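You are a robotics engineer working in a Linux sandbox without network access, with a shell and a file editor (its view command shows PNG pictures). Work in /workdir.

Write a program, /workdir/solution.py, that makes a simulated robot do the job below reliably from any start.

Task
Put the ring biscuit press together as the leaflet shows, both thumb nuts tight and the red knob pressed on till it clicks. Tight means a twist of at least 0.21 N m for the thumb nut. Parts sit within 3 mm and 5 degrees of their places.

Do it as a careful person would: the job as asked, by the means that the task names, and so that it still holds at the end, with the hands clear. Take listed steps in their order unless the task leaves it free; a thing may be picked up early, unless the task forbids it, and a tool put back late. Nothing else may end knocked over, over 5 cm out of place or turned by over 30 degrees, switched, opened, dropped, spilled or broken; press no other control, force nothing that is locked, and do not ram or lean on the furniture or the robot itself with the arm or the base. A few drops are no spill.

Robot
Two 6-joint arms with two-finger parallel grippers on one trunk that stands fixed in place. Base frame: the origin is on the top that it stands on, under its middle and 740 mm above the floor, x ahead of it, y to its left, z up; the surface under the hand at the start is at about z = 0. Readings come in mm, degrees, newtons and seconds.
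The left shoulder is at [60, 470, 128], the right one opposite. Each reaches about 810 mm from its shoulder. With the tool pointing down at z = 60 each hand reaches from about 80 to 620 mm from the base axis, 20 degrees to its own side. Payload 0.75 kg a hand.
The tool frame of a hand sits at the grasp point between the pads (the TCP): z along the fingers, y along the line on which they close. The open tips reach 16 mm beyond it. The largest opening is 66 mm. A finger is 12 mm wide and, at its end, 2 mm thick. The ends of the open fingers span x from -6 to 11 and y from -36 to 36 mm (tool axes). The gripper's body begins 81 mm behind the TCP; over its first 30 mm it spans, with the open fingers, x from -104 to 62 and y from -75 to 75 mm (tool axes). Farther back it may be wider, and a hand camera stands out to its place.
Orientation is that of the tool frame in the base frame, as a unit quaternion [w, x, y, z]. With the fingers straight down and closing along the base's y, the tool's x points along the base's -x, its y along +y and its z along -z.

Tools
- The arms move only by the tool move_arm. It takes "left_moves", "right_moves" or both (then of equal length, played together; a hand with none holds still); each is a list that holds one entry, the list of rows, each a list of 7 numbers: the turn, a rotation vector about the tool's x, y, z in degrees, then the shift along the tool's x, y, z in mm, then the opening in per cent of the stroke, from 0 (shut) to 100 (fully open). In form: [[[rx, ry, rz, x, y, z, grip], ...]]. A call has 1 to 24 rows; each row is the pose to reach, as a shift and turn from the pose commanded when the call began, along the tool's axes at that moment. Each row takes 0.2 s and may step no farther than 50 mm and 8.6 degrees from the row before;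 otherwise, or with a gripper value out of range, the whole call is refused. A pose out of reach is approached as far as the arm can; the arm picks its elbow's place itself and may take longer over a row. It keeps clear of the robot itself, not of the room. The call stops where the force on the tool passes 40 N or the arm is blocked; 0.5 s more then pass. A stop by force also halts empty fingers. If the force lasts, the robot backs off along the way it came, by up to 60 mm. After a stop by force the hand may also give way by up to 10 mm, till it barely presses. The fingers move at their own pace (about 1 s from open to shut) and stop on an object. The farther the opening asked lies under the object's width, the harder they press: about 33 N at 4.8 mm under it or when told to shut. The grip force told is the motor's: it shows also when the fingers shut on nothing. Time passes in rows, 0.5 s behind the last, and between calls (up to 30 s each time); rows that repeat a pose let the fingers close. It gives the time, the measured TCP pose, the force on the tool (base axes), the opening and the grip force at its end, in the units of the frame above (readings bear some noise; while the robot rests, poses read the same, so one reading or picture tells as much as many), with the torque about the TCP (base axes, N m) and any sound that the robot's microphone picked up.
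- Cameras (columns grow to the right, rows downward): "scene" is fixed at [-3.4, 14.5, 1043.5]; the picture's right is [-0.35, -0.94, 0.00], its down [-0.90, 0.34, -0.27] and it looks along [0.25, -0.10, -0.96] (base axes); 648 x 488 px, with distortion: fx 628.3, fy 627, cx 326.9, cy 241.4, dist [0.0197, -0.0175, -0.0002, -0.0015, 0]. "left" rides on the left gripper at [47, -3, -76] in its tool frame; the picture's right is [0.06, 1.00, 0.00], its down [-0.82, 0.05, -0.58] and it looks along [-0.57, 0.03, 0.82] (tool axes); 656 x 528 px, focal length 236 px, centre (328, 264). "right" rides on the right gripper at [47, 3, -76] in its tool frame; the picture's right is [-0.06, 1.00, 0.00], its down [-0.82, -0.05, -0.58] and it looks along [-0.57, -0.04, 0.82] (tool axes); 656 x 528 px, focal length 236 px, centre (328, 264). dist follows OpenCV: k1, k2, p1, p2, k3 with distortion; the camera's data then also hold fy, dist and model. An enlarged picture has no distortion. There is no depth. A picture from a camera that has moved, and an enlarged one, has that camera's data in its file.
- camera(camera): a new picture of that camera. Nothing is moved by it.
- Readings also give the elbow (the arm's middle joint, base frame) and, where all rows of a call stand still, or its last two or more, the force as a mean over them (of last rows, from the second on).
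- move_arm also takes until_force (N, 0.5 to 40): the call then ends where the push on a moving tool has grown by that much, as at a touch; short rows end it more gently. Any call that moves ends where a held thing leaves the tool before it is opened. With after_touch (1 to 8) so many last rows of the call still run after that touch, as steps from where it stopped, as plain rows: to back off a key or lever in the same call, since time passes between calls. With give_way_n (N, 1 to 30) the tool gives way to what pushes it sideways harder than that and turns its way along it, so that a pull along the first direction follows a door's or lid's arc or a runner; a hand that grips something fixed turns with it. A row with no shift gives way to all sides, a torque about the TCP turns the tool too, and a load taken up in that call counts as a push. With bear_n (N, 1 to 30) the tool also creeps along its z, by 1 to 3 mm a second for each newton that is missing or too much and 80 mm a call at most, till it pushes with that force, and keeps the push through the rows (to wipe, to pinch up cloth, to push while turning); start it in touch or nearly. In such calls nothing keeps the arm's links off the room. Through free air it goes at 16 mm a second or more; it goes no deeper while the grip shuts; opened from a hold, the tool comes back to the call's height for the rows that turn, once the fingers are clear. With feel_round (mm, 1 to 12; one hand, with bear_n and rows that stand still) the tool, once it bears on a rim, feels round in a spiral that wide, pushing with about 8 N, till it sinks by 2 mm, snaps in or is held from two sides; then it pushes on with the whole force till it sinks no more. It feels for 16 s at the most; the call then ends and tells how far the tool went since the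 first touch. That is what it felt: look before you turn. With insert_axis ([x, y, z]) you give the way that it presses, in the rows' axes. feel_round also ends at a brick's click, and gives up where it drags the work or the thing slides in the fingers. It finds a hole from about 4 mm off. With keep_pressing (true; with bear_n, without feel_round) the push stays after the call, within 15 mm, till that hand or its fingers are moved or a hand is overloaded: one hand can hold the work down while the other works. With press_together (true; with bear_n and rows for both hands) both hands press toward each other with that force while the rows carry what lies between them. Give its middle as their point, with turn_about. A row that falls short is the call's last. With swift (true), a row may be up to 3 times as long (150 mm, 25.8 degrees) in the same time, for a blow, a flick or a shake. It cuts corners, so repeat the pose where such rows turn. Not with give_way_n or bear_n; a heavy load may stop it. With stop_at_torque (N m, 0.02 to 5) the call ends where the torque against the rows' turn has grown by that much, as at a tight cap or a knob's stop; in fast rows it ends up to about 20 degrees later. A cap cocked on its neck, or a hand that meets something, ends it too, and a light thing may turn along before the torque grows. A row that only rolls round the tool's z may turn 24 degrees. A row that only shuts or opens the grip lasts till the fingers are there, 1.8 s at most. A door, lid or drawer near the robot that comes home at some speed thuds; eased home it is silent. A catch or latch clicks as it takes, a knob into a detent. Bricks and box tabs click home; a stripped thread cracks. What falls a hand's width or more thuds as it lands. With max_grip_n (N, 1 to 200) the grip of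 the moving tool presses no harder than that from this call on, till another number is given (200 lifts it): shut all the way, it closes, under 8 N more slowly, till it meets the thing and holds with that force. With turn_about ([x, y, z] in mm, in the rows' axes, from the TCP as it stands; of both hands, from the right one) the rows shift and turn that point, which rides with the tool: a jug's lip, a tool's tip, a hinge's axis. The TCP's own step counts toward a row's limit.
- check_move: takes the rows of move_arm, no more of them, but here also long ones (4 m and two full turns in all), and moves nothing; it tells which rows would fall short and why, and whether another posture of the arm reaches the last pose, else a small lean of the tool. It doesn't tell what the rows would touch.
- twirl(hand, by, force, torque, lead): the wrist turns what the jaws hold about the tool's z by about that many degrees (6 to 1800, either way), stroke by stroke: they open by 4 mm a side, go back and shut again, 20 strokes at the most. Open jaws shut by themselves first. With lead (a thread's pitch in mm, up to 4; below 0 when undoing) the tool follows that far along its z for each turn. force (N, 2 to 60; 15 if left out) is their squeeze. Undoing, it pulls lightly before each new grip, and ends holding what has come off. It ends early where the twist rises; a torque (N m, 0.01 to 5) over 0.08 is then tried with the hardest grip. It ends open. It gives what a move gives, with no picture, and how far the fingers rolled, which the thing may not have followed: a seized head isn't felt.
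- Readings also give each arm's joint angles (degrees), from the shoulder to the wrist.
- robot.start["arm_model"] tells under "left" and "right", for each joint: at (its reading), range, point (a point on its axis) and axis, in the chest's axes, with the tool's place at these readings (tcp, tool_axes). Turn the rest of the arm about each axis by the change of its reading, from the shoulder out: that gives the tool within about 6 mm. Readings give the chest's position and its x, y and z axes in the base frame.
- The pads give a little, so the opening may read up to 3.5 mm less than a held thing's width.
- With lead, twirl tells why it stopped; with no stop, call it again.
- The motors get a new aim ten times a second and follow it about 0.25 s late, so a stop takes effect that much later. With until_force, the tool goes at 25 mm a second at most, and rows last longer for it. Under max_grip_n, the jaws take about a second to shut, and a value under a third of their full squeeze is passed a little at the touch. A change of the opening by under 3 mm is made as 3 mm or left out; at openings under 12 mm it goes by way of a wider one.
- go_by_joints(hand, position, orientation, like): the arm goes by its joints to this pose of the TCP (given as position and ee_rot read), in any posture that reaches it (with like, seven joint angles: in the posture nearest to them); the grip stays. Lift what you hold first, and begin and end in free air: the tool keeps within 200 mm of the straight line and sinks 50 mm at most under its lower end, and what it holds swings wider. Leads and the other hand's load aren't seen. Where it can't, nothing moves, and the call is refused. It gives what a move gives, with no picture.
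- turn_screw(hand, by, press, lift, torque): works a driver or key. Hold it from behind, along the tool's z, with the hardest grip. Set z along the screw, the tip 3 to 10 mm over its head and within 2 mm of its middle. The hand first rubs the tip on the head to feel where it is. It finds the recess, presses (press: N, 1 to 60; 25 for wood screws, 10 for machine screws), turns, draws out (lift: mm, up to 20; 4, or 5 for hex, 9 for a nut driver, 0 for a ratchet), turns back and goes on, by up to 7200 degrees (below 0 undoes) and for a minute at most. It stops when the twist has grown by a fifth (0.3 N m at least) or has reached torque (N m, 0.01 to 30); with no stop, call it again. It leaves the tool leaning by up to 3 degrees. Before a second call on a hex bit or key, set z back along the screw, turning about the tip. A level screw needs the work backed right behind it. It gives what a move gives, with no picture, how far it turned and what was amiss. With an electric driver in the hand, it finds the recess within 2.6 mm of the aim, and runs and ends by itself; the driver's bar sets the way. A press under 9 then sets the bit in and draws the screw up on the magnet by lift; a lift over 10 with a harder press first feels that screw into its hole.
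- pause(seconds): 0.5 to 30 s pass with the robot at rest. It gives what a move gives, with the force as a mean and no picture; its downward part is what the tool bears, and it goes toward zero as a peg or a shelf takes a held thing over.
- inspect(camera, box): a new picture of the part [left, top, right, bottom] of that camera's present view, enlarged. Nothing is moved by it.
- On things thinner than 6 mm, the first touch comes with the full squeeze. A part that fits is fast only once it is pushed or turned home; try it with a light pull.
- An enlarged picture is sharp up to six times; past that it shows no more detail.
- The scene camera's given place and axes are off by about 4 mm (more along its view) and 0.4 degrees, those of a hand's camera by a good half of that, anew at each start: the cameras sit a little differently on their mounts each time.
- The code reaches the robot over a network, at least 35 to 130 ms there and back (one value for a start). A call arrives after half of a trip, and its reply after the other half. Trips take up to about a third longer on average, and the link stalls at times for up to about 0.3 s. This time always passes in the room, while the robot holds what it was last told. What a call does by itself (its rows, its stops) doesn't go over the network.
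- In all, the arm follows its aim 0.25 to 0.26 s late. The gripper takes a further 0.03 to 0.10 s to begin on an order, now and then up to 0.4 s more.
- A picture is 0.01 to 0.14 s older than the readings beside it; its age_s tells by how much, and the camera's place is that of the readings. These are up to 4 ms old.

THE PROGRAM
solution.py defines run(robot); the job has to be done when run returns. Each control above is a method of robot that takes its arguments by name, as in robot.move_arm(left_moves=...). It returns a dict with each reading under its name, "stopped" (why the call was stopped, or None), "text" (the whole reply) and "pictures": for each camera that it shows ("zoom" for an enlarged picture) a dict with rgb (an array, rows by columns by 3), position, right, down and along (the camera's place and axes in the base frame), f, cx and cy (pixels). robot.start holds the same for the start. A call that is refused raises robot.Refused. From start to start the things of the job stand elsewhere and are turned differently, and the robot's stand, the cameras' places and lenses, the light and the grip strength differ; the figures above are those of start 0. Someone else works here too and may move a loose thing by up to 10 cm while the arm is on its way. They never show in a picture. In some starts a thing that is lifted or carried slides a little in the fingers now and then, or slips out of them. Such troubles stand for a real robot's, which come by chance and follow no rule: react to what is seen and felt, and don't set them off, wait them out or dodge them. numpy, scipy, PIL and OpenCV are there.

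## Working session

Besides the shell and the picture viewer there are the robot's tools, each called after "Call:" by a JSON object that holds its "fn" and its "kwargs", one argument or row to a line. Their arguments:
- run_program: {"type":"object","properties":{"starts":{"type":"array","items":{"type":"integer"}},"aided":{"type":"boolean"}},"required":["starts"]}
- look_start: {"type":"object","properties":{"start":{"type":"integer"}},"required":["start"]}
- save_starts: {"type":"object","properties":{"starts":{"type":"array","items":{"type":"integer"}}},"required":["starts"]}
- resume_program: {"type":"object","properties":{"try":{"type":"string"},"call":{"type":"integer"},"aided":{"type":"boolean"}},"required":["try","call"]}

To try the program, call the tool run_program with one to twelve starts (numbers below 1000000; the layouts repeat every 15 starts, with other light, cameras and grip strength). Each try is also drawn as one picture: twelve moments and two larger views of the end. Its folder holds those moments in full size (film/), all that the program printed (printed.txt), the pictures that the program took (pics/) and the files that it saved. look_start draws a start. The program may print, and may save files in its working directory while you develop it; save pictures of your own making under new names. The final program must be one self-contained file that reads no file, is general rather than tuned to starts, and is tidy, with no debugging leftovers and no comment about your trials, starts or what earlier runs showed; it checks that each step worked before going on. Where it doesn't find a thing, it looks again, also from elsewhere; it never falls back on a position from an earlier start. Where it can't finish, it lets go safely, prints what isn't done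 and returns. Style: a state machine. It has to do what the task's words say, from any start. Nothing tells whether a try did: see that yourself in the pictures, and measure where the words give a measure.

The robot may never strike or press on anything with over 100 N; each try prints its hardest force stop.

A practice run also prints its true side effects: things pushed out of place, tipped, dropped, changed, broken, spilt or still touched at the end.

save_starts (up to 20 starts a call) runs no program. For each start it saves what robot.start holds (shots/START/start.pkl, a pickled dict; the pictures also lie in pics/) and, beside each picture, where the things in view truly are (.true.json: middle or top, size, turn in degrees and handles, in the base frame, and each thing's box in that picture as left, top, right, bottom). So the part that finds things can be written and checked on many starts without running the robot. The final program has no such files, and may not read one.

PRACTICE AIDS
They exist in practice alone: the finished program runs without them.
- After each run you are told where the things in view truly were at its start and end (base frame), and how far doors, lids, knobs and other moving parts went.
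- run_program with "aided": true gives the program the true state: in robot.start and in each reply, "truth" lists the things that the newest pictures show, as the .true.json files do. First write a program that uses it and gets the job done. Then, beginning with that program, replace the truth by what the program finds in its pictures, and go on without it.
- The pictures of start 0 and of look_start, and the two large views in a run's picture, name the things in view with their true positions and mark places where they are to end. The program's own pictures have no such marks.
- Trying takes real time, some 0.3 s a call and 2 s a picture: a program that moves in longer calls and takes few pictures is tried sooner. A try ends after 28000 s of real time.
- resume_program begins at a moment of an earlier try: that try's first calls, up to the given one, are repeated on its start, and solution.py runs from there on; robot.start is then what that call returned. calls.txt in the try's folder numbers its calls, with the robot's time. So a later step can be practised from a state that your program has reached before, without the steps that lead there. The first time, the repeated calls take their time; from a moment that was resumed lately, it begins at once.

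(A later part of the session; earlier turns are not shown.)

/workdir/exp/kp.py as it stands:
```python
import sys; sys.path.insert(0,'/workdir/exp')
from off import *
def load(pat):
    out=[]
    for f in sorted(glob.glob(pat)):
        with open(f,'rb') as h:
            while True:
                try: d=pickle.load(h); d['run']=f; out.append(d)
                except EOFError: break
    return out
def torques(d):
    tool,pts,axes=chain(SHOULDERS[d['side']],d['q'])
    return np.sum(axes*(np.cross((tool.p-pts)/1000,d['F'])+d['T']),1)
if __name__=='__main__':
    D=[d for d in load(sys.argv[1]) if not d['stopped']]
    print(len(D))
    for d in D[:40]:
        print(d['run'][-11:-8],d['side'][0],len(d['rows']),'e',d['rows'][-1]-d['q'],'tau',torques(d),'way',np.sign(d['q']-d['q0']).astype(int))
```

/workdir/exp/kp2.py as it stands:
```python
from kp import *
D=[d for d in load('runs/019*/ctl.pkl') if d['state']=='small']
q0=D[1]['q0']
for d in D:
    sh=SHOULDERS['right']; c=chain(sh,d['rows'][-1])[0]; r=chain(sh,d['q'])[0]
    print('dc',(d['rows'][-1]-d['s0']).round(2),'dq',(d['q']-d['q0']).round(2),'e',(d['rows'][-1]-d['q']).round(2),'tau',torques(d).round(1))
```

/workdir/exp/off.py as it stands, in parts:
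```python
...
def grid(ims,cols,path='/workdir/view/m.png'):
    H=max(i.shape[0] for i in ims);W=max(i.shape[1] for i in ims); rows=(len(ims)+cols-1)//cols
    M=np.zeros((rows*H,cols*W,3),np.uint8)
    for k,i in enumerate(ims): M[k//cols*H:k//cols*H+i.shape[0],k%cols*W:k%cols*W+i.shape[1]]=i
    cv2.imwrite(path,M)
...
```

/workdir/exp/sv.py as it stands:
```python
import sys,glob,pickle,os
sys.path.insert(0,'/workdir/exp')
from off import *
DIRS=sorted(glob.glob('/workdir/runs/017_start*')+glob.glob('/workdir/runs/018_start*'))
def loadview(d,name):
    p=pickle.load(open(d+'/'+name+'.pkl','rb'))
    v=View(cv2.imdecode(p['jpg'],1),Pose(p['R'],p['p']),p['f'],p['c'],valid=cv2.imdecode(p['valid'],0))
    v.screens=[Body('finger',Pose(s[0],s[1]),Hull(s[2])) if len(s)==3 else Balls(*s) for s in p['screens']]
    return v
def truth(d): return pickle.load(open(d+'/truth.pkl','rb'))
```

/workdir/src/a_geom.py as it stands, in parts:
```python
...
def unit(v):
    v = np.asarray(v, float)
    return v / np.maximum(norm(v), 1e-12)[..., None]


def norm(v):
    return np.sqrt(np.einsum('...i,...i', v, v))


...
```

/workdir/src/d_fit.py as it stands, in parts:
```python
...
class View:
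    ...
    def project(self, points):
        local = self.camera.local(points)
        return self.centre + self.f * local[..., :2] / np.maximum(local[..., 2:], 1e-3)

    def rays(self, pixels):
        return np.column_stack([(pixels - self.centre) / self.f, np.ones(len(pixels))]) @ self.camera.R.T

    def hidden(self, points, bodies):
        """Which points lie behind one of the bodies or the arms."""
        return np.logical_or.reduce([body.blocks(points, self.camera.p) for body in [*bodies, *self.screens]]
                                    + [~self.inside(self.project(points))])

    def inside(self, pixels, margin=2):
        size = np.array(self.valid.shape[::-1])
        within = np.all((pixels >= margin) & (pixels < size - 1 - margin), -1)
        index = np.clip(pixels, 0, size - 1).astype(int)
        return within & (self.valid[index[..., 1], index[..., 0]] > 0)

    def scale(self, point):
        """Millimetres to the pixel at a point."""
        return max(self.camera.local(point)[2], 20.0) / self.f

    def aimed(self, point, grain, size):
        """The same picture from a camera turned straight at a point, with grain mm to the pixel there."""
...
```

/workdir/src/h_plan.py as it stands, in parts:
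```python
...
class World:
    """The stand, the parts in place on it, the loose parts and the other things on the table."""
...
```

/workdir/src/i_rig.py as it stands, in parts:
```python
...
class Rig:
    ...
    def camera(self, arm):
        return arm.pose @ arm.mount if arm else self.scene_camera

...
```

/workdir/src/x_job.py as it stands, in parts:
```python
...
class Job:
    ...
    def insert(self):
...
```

```bash
cd /workdir && export OMP_NUM_THREADS=1 OPENBLAS_NUM_THREADS=1 && python exp/kp2.py | sed -E 's/ +/ /g'
```

```text
dc [ -3.82 -31.79 48.92 0.87 -24.13 -2.2 ] dq [ -3.6 -30.76 47.23 1.05 -23.49 -2.07] e [-0.21 -1.14 0.36 0.09 -0.24 -0.32] tau [ 0.3 -0.5 -2.2 0.1 -1.6 -0. ]
dc [ 0.36 0.82 1.17 0.1 -0.73 0.86] dq [ 0.14 0.04 1.23 -0. -0.73 0.7 ] e [ 0.01 -0.36 0.3 0.19 -0.24 -0.16] tau [-0. -0.7 -1.7 0. -1.1 0. ]
dc [ 0.37 1.07 -2.1 -0.95 0.59 -0.52] dq [ 0.31 -0.02 -1.09 -0.73 0.32 -0.23] e [ 0.07 0.74 -0.7 -0.02 0.03 -0.45] tau [0.1 0.2 1.2 0.1 1. 0. ]
dc [-1.45 -0.93 -0.43 0.32 0.05 -0.18] dq [-1.26 0.04 -0.86 0.34 0.22 -0.59] e [-0.12 -0.23 -0.28 -0.04 -0.14 -0.04] tau [ 0.2 1. 1.6 0. 0.9 -0. ]
dc [ 1.09 1.01 0.89 1.26 -0.07 0.33] dq [ 0.66 0. 0.5 1.09 -0.32 0.25] e [0.31 0.77 0.11 0.13 0.11 0.05] tau [ 0.1 -0.8 -1.1 0. -0.5 0. ]
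dc [ 0.2 -0.76 -0.49 -1.37 0.12 -0.07] dq [ 0.3 -0.06 -0.05 -0.93 0.2 -0.06] e [ 0.21 0.07 -0.33 -0.32 0.03 0.04] tau [-0.1 1.2 2.1 -0.1 1.2 -0. ]
dc [-0.77 -0.24 0.47 0.88 0.4 0.07] dq [-0.42 0.09 0.21 0.45 0.17 0.11] e [-0.14 -0.26 -0.07 0.11 0.27 -0. ] tau [ 0. -0.8 -2. 0. -1.3 0. ]
dc [ 0. 0. 0. 0. 0. -0.] dq [-0.02 -0.07 0.11 0.01 -0.05 -0.02] e [-0.12 -0.19 -0.19 0.1 0.32 0.02] tau [-0.1 0.2 0. -0. -0.1 -0. ]
dc [ 0.94 0.79 0.34 -0.51 0.75 0.8 ] dq [ 0.47 0.04 -0.01 -0.08 1.08 0.43] e [ 0.36 0.56 0.16 -0.34 -0.02 0.39] tau [ 0.1 -0.6 -0.8 0.1 -0.4 0. ]
dc [ 0.18 0.43 0.07 -0.54 -0.88 -0.65] dq [ 0.36 0.32 0.07 -0.6 -0.36 0.02] e [ 0.18 0.67 0.16 -0.28 -0.54 -0.27] tau [ 0.2 -0.2 0.3 0.1 0.5 0. ]
dc [-1.24 -0.74 0.06 1.14 -0.71 -0.66] dq [-1.21 -0.04 0.18 1.03 -0.96 -0.9 ] e [ 0.16 -0.03 0.04 -0.16 -0.29 -0.03] tau [-0.1 -0.3 -0.7 -0. -0.4 0. ]
dc [-0.01 -3.12 3.83 -1.31 1.3 -0.06] dq [-0.09 -2.2 3.89 -1.33 0.56 -0.27] e [ 0.24 -0.95 -0.02 -0.14 0.45 0.18] tau [-0. -0.4 -2. -0.1 -1.7 -0. ]
dc [ 1.16 3.86 -3.67 -0.43 -0.56 0.73] dq [ 0.81 1.82 -2.88 -0.14 0.06 0.43] e [ 0.58 1.1 -0.81 -0.43 -0.16 0.49] tau [-0.2 0.9 2.3 -0.1 1.7 -0. ]
dc [-0.23 -1.55 0.95 0.53 -0.43 0.13] dq [ 0.15 0.11 -0.28 0.18 -0.1 0.17] e [ 0.2 -0.56 0.42 -0.08 -0.49 0.45] tau [-0.2 -0.5 -1.4 -0.1 -0.9 -0. ]
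dc [ 0. 0. 0. 0. 0. -0.] dq [ 0.02 -0.02 0.03 -0.03 -0.02 0.12] e [ 0.18 -0.54 0.39 -0.05 -0.47 0.33] tau [-0.1 0.1 -1. -0.1 -0.9 -0. ]
dc [-0.91 1. -0.99 1.57 -0.06 0.38] dq [-0.67 -0.03 -0.18 1.34 -0.12 0.36] e [-0.06 0.49 -0.42 0.18 -0.41 0.34] tau [ 0.3 1.3 2.1 0.1 1.2 -0. ]
dc [ 0.4 0.76 -0.81 -1.22 0.6 -0.33] dq [ 0.07 0.41 -0.81 -0.67 0.21 0.11] e [ 0.27 0.83 -0.42 -0.37 -0.02 -0.09] tau [0. 0.4 1.5 0. 1.2 0. ]
dc [ 0.18 -1.73 -0.73 -0.4 0.15 -0.02] dq [ 0.31 0.03 -0.77 -0.9 0.43 -0.05] e [ 0.14 -0.93 -0.38 0.12 -0.3 -0.06] tau [-0.2 1.1 0.9 -0. 0.2 -0. ]
dc [-0.13 -0.39 1.77 0.07 -0.73 -0.18] dq [-0.06 -0.4 1.08 0.1 -0.75 0.05] e [ 0.07 -0.91 0.31 0.1 -0.28 -0.3 ] tau [-0.4 -0.6 -1.9 -0.2 -1.5 -0. ]
dc [-0.83 1.17 -1.16 0.83 0.38 -0.21] dq [-0.64 -0.04 -0.79 0.94 0.44 -0.42] e [-0.12 0.29 -0.06 -0.01 -0.34 -0.09] tau [-0. 1.1 1.9 -0.1 1.1 -0. ]
dc [ 1.18 -0.92 1.6 0.37 0.55 0.48] dq [0.73 0.01 1.04 0.24 0.17 0.08] e [ 0.32 -0.64 0.5 0.12 0.04 0.32] tau [ 0. -0.7 -2.1 -0. -1.6 -0. ]
dc [ 0. 0. 0. 0. 0. -0.] dq [ 0.03 -0.07 0.14 -0.01 -0.07 0.03] e [ 0.29 -0.57 0.36 0.13 0.11 0.29] tau [-0. -0.7 -1.9 -0. -1.4 -0. ]
dc [-0.85 0.81 -1.59 -1.05 -1.13 -0.45] dq [-0.59 0.11 -0.47 -0.5 -0.75 0.02] e [ 0.03 0.14 -0.76 -0.42 -0.27 -0.18] tau [-0.1 1.2 1.5 -0. 0.9 0. ]
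dc [0.71 0.85 0.44 1.24 1.47 0.44] dq [0.25 0.03 0. 0.83 0.92 0.21] e [ 0.5 0.96 -0.31 -0.01 0.27 0.05] tau [-0.1 -0.2 0.3 -0.1 0.3 -0. ]
dc [-1.09 -0.08 0.28 -0.37 -0.62 -0.38] dq [-0.73 0.07 -0.02 0.02 -0.19 -0.37] e [ 0.14 0.82 -0.01 -0.4 -0.15 0.04] tau [ 0.1 -0.8 -0.3 0. 0.3 0. ]
dc [ 1.07 -1.27 -1.79 -0.32 -0.7 0.35] dq [ 0.8 0.06 -1.8 -0.5 0.01 0.18] e [ 0.41 -0.51 -0.01 -0.22 -0.87 0.21] tau [ 0. 1. 1.5 -0. 1. -0. ]
dc [-0.24 0.35 0.84 -0.24 0.48 -1.28] dq [ 0.04 -0. 0.4 -0.04 -0.21 -1.19] e [ 0.13 -0.15 0.44 -0.42 -0.19 0.11] tau [-0.1 -0.8 -1.6 0. -1.1 -0. ]
dc [ 0.24 -0.15 -0.27 -1.13 0.31 0.59] dq [ 0.02 -0.07 0.21 -1.26 0.22 0.6 ] e [ 0.34 -0.24 -0.04 -0.29 -0.09 0.1 ] tau [-0.6 1. 0.8 -0.2 0.1 0. ]
dc [ 0. 0. 0. 0. 0. -0.] dq [ 0.03 0.07 -0.14 -0.06 0.22 0.03] e [ 0.31 -0.3 0.1 -0.23 -0.32 0.08] tau [-0.1 0.8 0.4 0. -0.1 -0. ]
dc [0.54 0.82 1.8 1.47 0.24 0.33] dq [ 0.64 -0.05 2.09 0.94 -0.16 0.45] e [ 0.21 0.56 -0.19 0.29 0.08 -0.04] tau [-0. -0.8 -1.5 -0.1 -0.9 -0.1]
dc [-0.41 -0.86 -2.03 0.59 -1.71 -0.31] dq [-0.32 0.04 -2.31 0.78 -0.81 -0.19] e [ 0.11 -0.33 0.09 0.1 -0.82 -0.15] tau [ 0.1 0.7 1. -0. 0.7 -0. ]
dc [-0.49 -2.38 2.65 -0.98 0.37 0.9 ] dq [-0.44 -1.46 2.24 -0.56 -0.33 0.48] e [ 0.06 -1.25 0.5 -0.32 -0.11 0.27] tau [ 0.2 -0.5 -2.2 0.1 -1.6 0. ]
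dc [ 0.05 3.61 -1.19 0.08 -0.38 -1.43] dq [-0.03 1.65 -0.3 -0.27 -0.52 -0.91] e [ 0.15 0.71 -0.39 0.03 0.02 -0.26] tau [ 0.1 0.4 1.7 0. 1.4 -0. ]
dc [ 0.63 -1.15 -0.51 1.27 0.4 0.36] dq [ 0.44 0.08 -0.44 1.08 0.35 0.03] e [ 0.33 -0.52 -0.46 0.22 0.07 0.07] tau [-0.3 0.8 0.1 -0.2 -0.3 0. ]
dc [-0.62 0.51 -0.3 -1.35 -0.19 0.66] dq [-0.01 0.02 -0.9 -1.17 0.22 0.71] e [-0.28 -0.03 0.13 0.03 -0.35 0.02] tau [0.3 1.5 2.4 0.1 1.4 0. ]
dc [ 0. 0. 0. 0. 0. -0.] dq [-0.04 0.05 -0.15 0.02 0.1 -0.04] e [-0.24 -0.08 0.28 0.01 -0.45 0.06] tau [0. 0.8 1.9 0.1 1.2 0. ]
dc [ 0.24 1.38 -0.1 0.72 0.85 -0.08] dq [-0.06 0.75 0.08 0.71 0.5 0.19] e [ 0.07 0.55 0.11 0.01 -0.1 -0.21] tau [ 0.2 1. 2.1 0. 1.3 -0. ]
dc [-0.06 -2.3 -0.06 1.49 0.07 -1.29] dq [ 0.05 -0.41 0.03 1.42 -0.04 -0.95] e [-0.04 -1.34 0.01 0.09 0.01 -0.56] tau [-0.3 0.5 -0.9 -0.1 -1. -0. ]
dc [-0.26 0.99 0.29 -1.02 0.65 0.93] dq [-0.35 -0.03 0.45 -0.73 0.57 0.11] e [ 0.05 -0.32 -0.15 -0.2 0.09 0.26] tau [ 0.2 0.1 0. 0.1 -0.1 -0. ]
dc [ 0.07 -1.35 -0.16 -1.7 0.12 0.87] dq [-0.09 -0.32 -0.12 -1.28 0.28 0.72] e [ 0.21 -1.34 -0.19 -0.63 -0.07 0.42] tau [ 0.3 0.7 0.1 0.1 -0.4 0. ]
dc [-0.31 -0.14 -0.85 0.31 -2.59 -1.37] dq [-0.28 -0.49 -0.62 -0.24 -2.49 -0.95] e [ 0.18 -0.99 -0.43 -0.08 -0.16 0. ] tau [ 0.5 0.1 -0.4 0.2 -0.3 0. ]
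```

```bash
cd /workdir && export OMP_NUM_THREADS=1 OPENBLAS_NUM_THREADS=1 && cat > /tmp/a.py <<'E'
import sys; sys.path.insert(0,'/workdir/exp')
from sv import *
ims=[]
for d in DIRS:
    v=loadview(d,'scene'); im=v.rgb[:,:,::-1]; s=min(500/im.shape[1],420/im.shape[0]); im=cv2.resize(im,None,fx=s,fy=s,interpolation=cv2.INTER_AREA); cv2.putText(im,d[-2:]+' %d'%v.rgb.shape[1],(5,20),0,0.7,(0,255,255),2); ims.append(im)
grid(ims,4)
ims=[]
for d in DIRS:
    T=truth(d)['barrel'][0]
    for n in ('scene','left_b','right_b'):
        v=loadview(d,n); c=np.array(T['centre'])
        if v.inside(v.project(c[None]))[0] and (n=='scene' or norm(c-v.camera.p)<480):
            im=v.aimed(c,0.6,200).rgb[:,:,::-1].copy(); cv2.putText(im,d[-2:]+n[0],(5,20),0,0.6,(0,255,255),1); ims.append(im)
grid(ims,8,'/workdir/view/m2.png')
E
python /tmp/a.py
```

```text
(no output)
```

View /workdir/view/m.png

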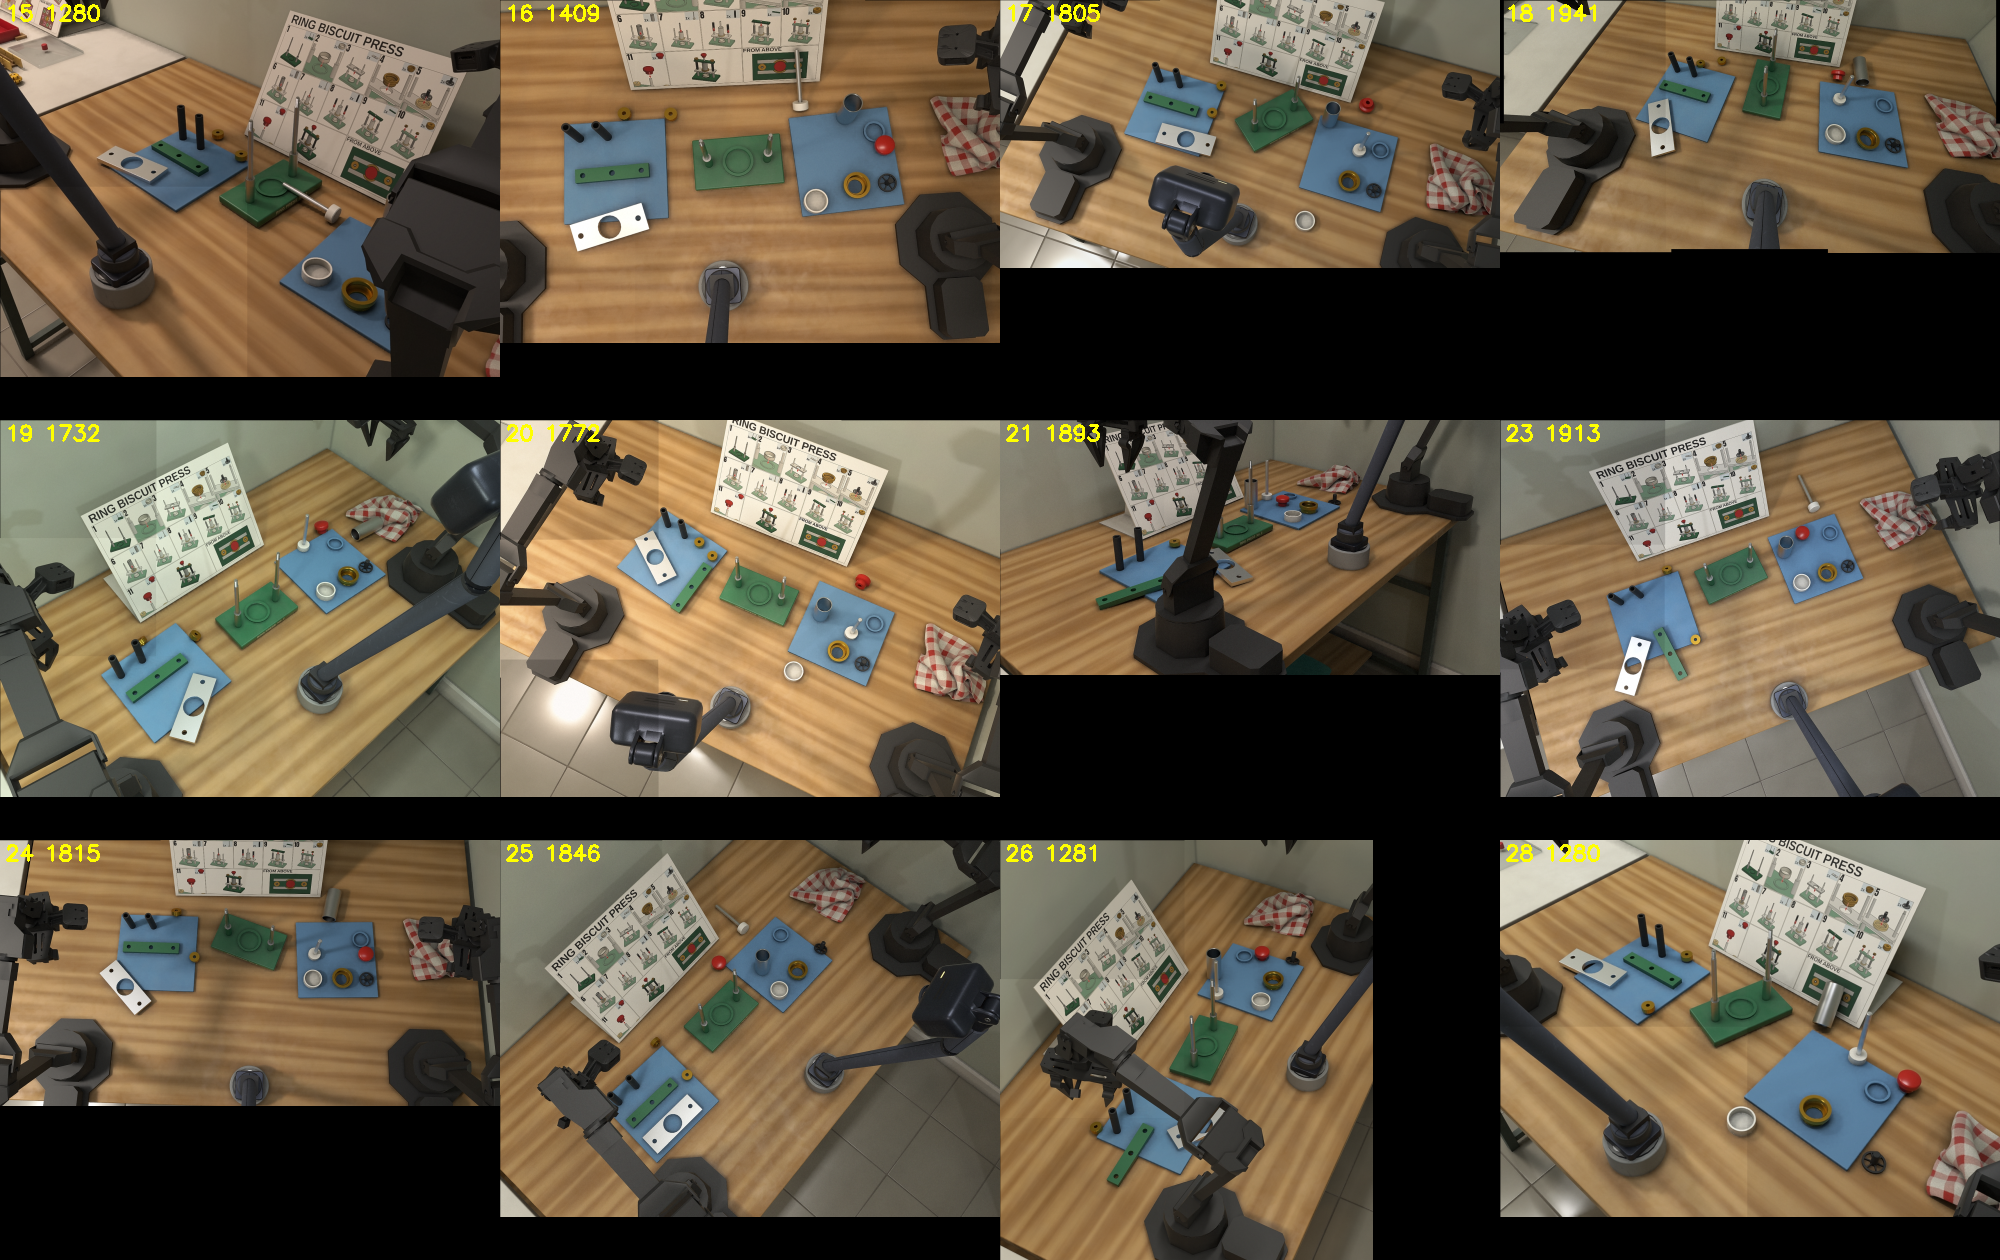

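View /workdir/view/m2.png

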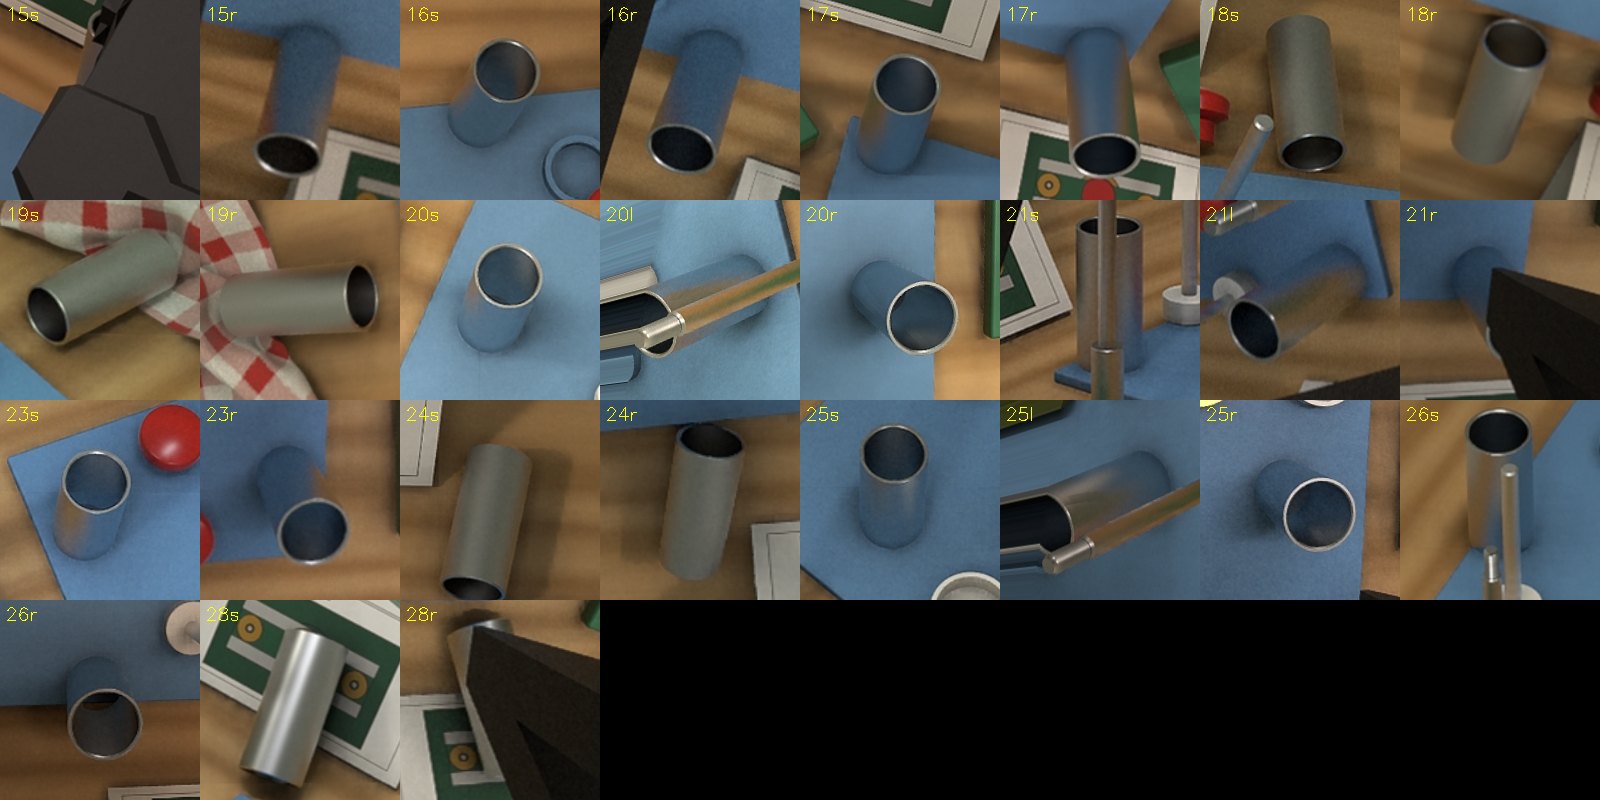

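```bash
cd /workdir && export OMP_NUM_THREADS=1 OPENBLAS_NUM_THREADS=1 && cat > /tmp/a.py <<'E'
import sys; sys.path.insert(0,'/workdir/exp')
from sv import *
# head camera centre, picked in the montage (scale 500 px wide tiles)
picks={'17':(1193-1000,200),'20':(657-500,725-420),'25':(953-500,1005-840),'19':(470,485-420)}
A=np.zeros((3,3));b=np.zeros(3)
for d in DIRS:
    if d[-2:] in picks:
        v=loadview(d,'scene'); s=min(500/v.rgb.shape[1],420/v.rgb.shape[0]); r=unit(v.rays(np.array([picks[d[-2:]]])/s)[0]); P=np.eye(3)-np.outer(r,r); A+=P; b+=P@v.camera.p; print(v.camera.p, v.scale(np.array([-150,0,550]))/s)
h=np.linalg.solve(A,b); print(h)
w=World(); ims=[]
for d in DIRS:
    if d[-2:] in ('17','19','20','25','21','15'):
        v=loadview(d,'scene'); s=640/v.rgb.shape[1]; im=cv2.resize(v.rgb[:,:,::-1],None,fx=s,fy=s,interpolation=cv2.INTER_AREA)
        vv,uu=np.mgrid[:im.shape[0],:im.shape[1]]; r=v.rays(np.column_stack([uu.ravel(),vv.ravel()])/s); r/=np.maximum(-r[:,2:],1e-3)
        hid=v.hidden(v.camera.p+r*(v.camera.p[2]-1),w.robot).reshape(im.shape[:2]); im[hid,2]=np.minimum(im[hid,2].astype(int)+70,255); ims.append(im)
grid(ims,3)
E
python /tmp/a.py
```

```text
[-261.9 -118.2 1293.3] 1.467116630582857
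[-244.2  398.2  973.4] 1.1843833385419804
[-139.5 -119.9 1312.4] 1.4431143273222309
[ -82.6  386.8 1321.8] 1.5915646199364812
[-118.9     6.8   683.84]
```

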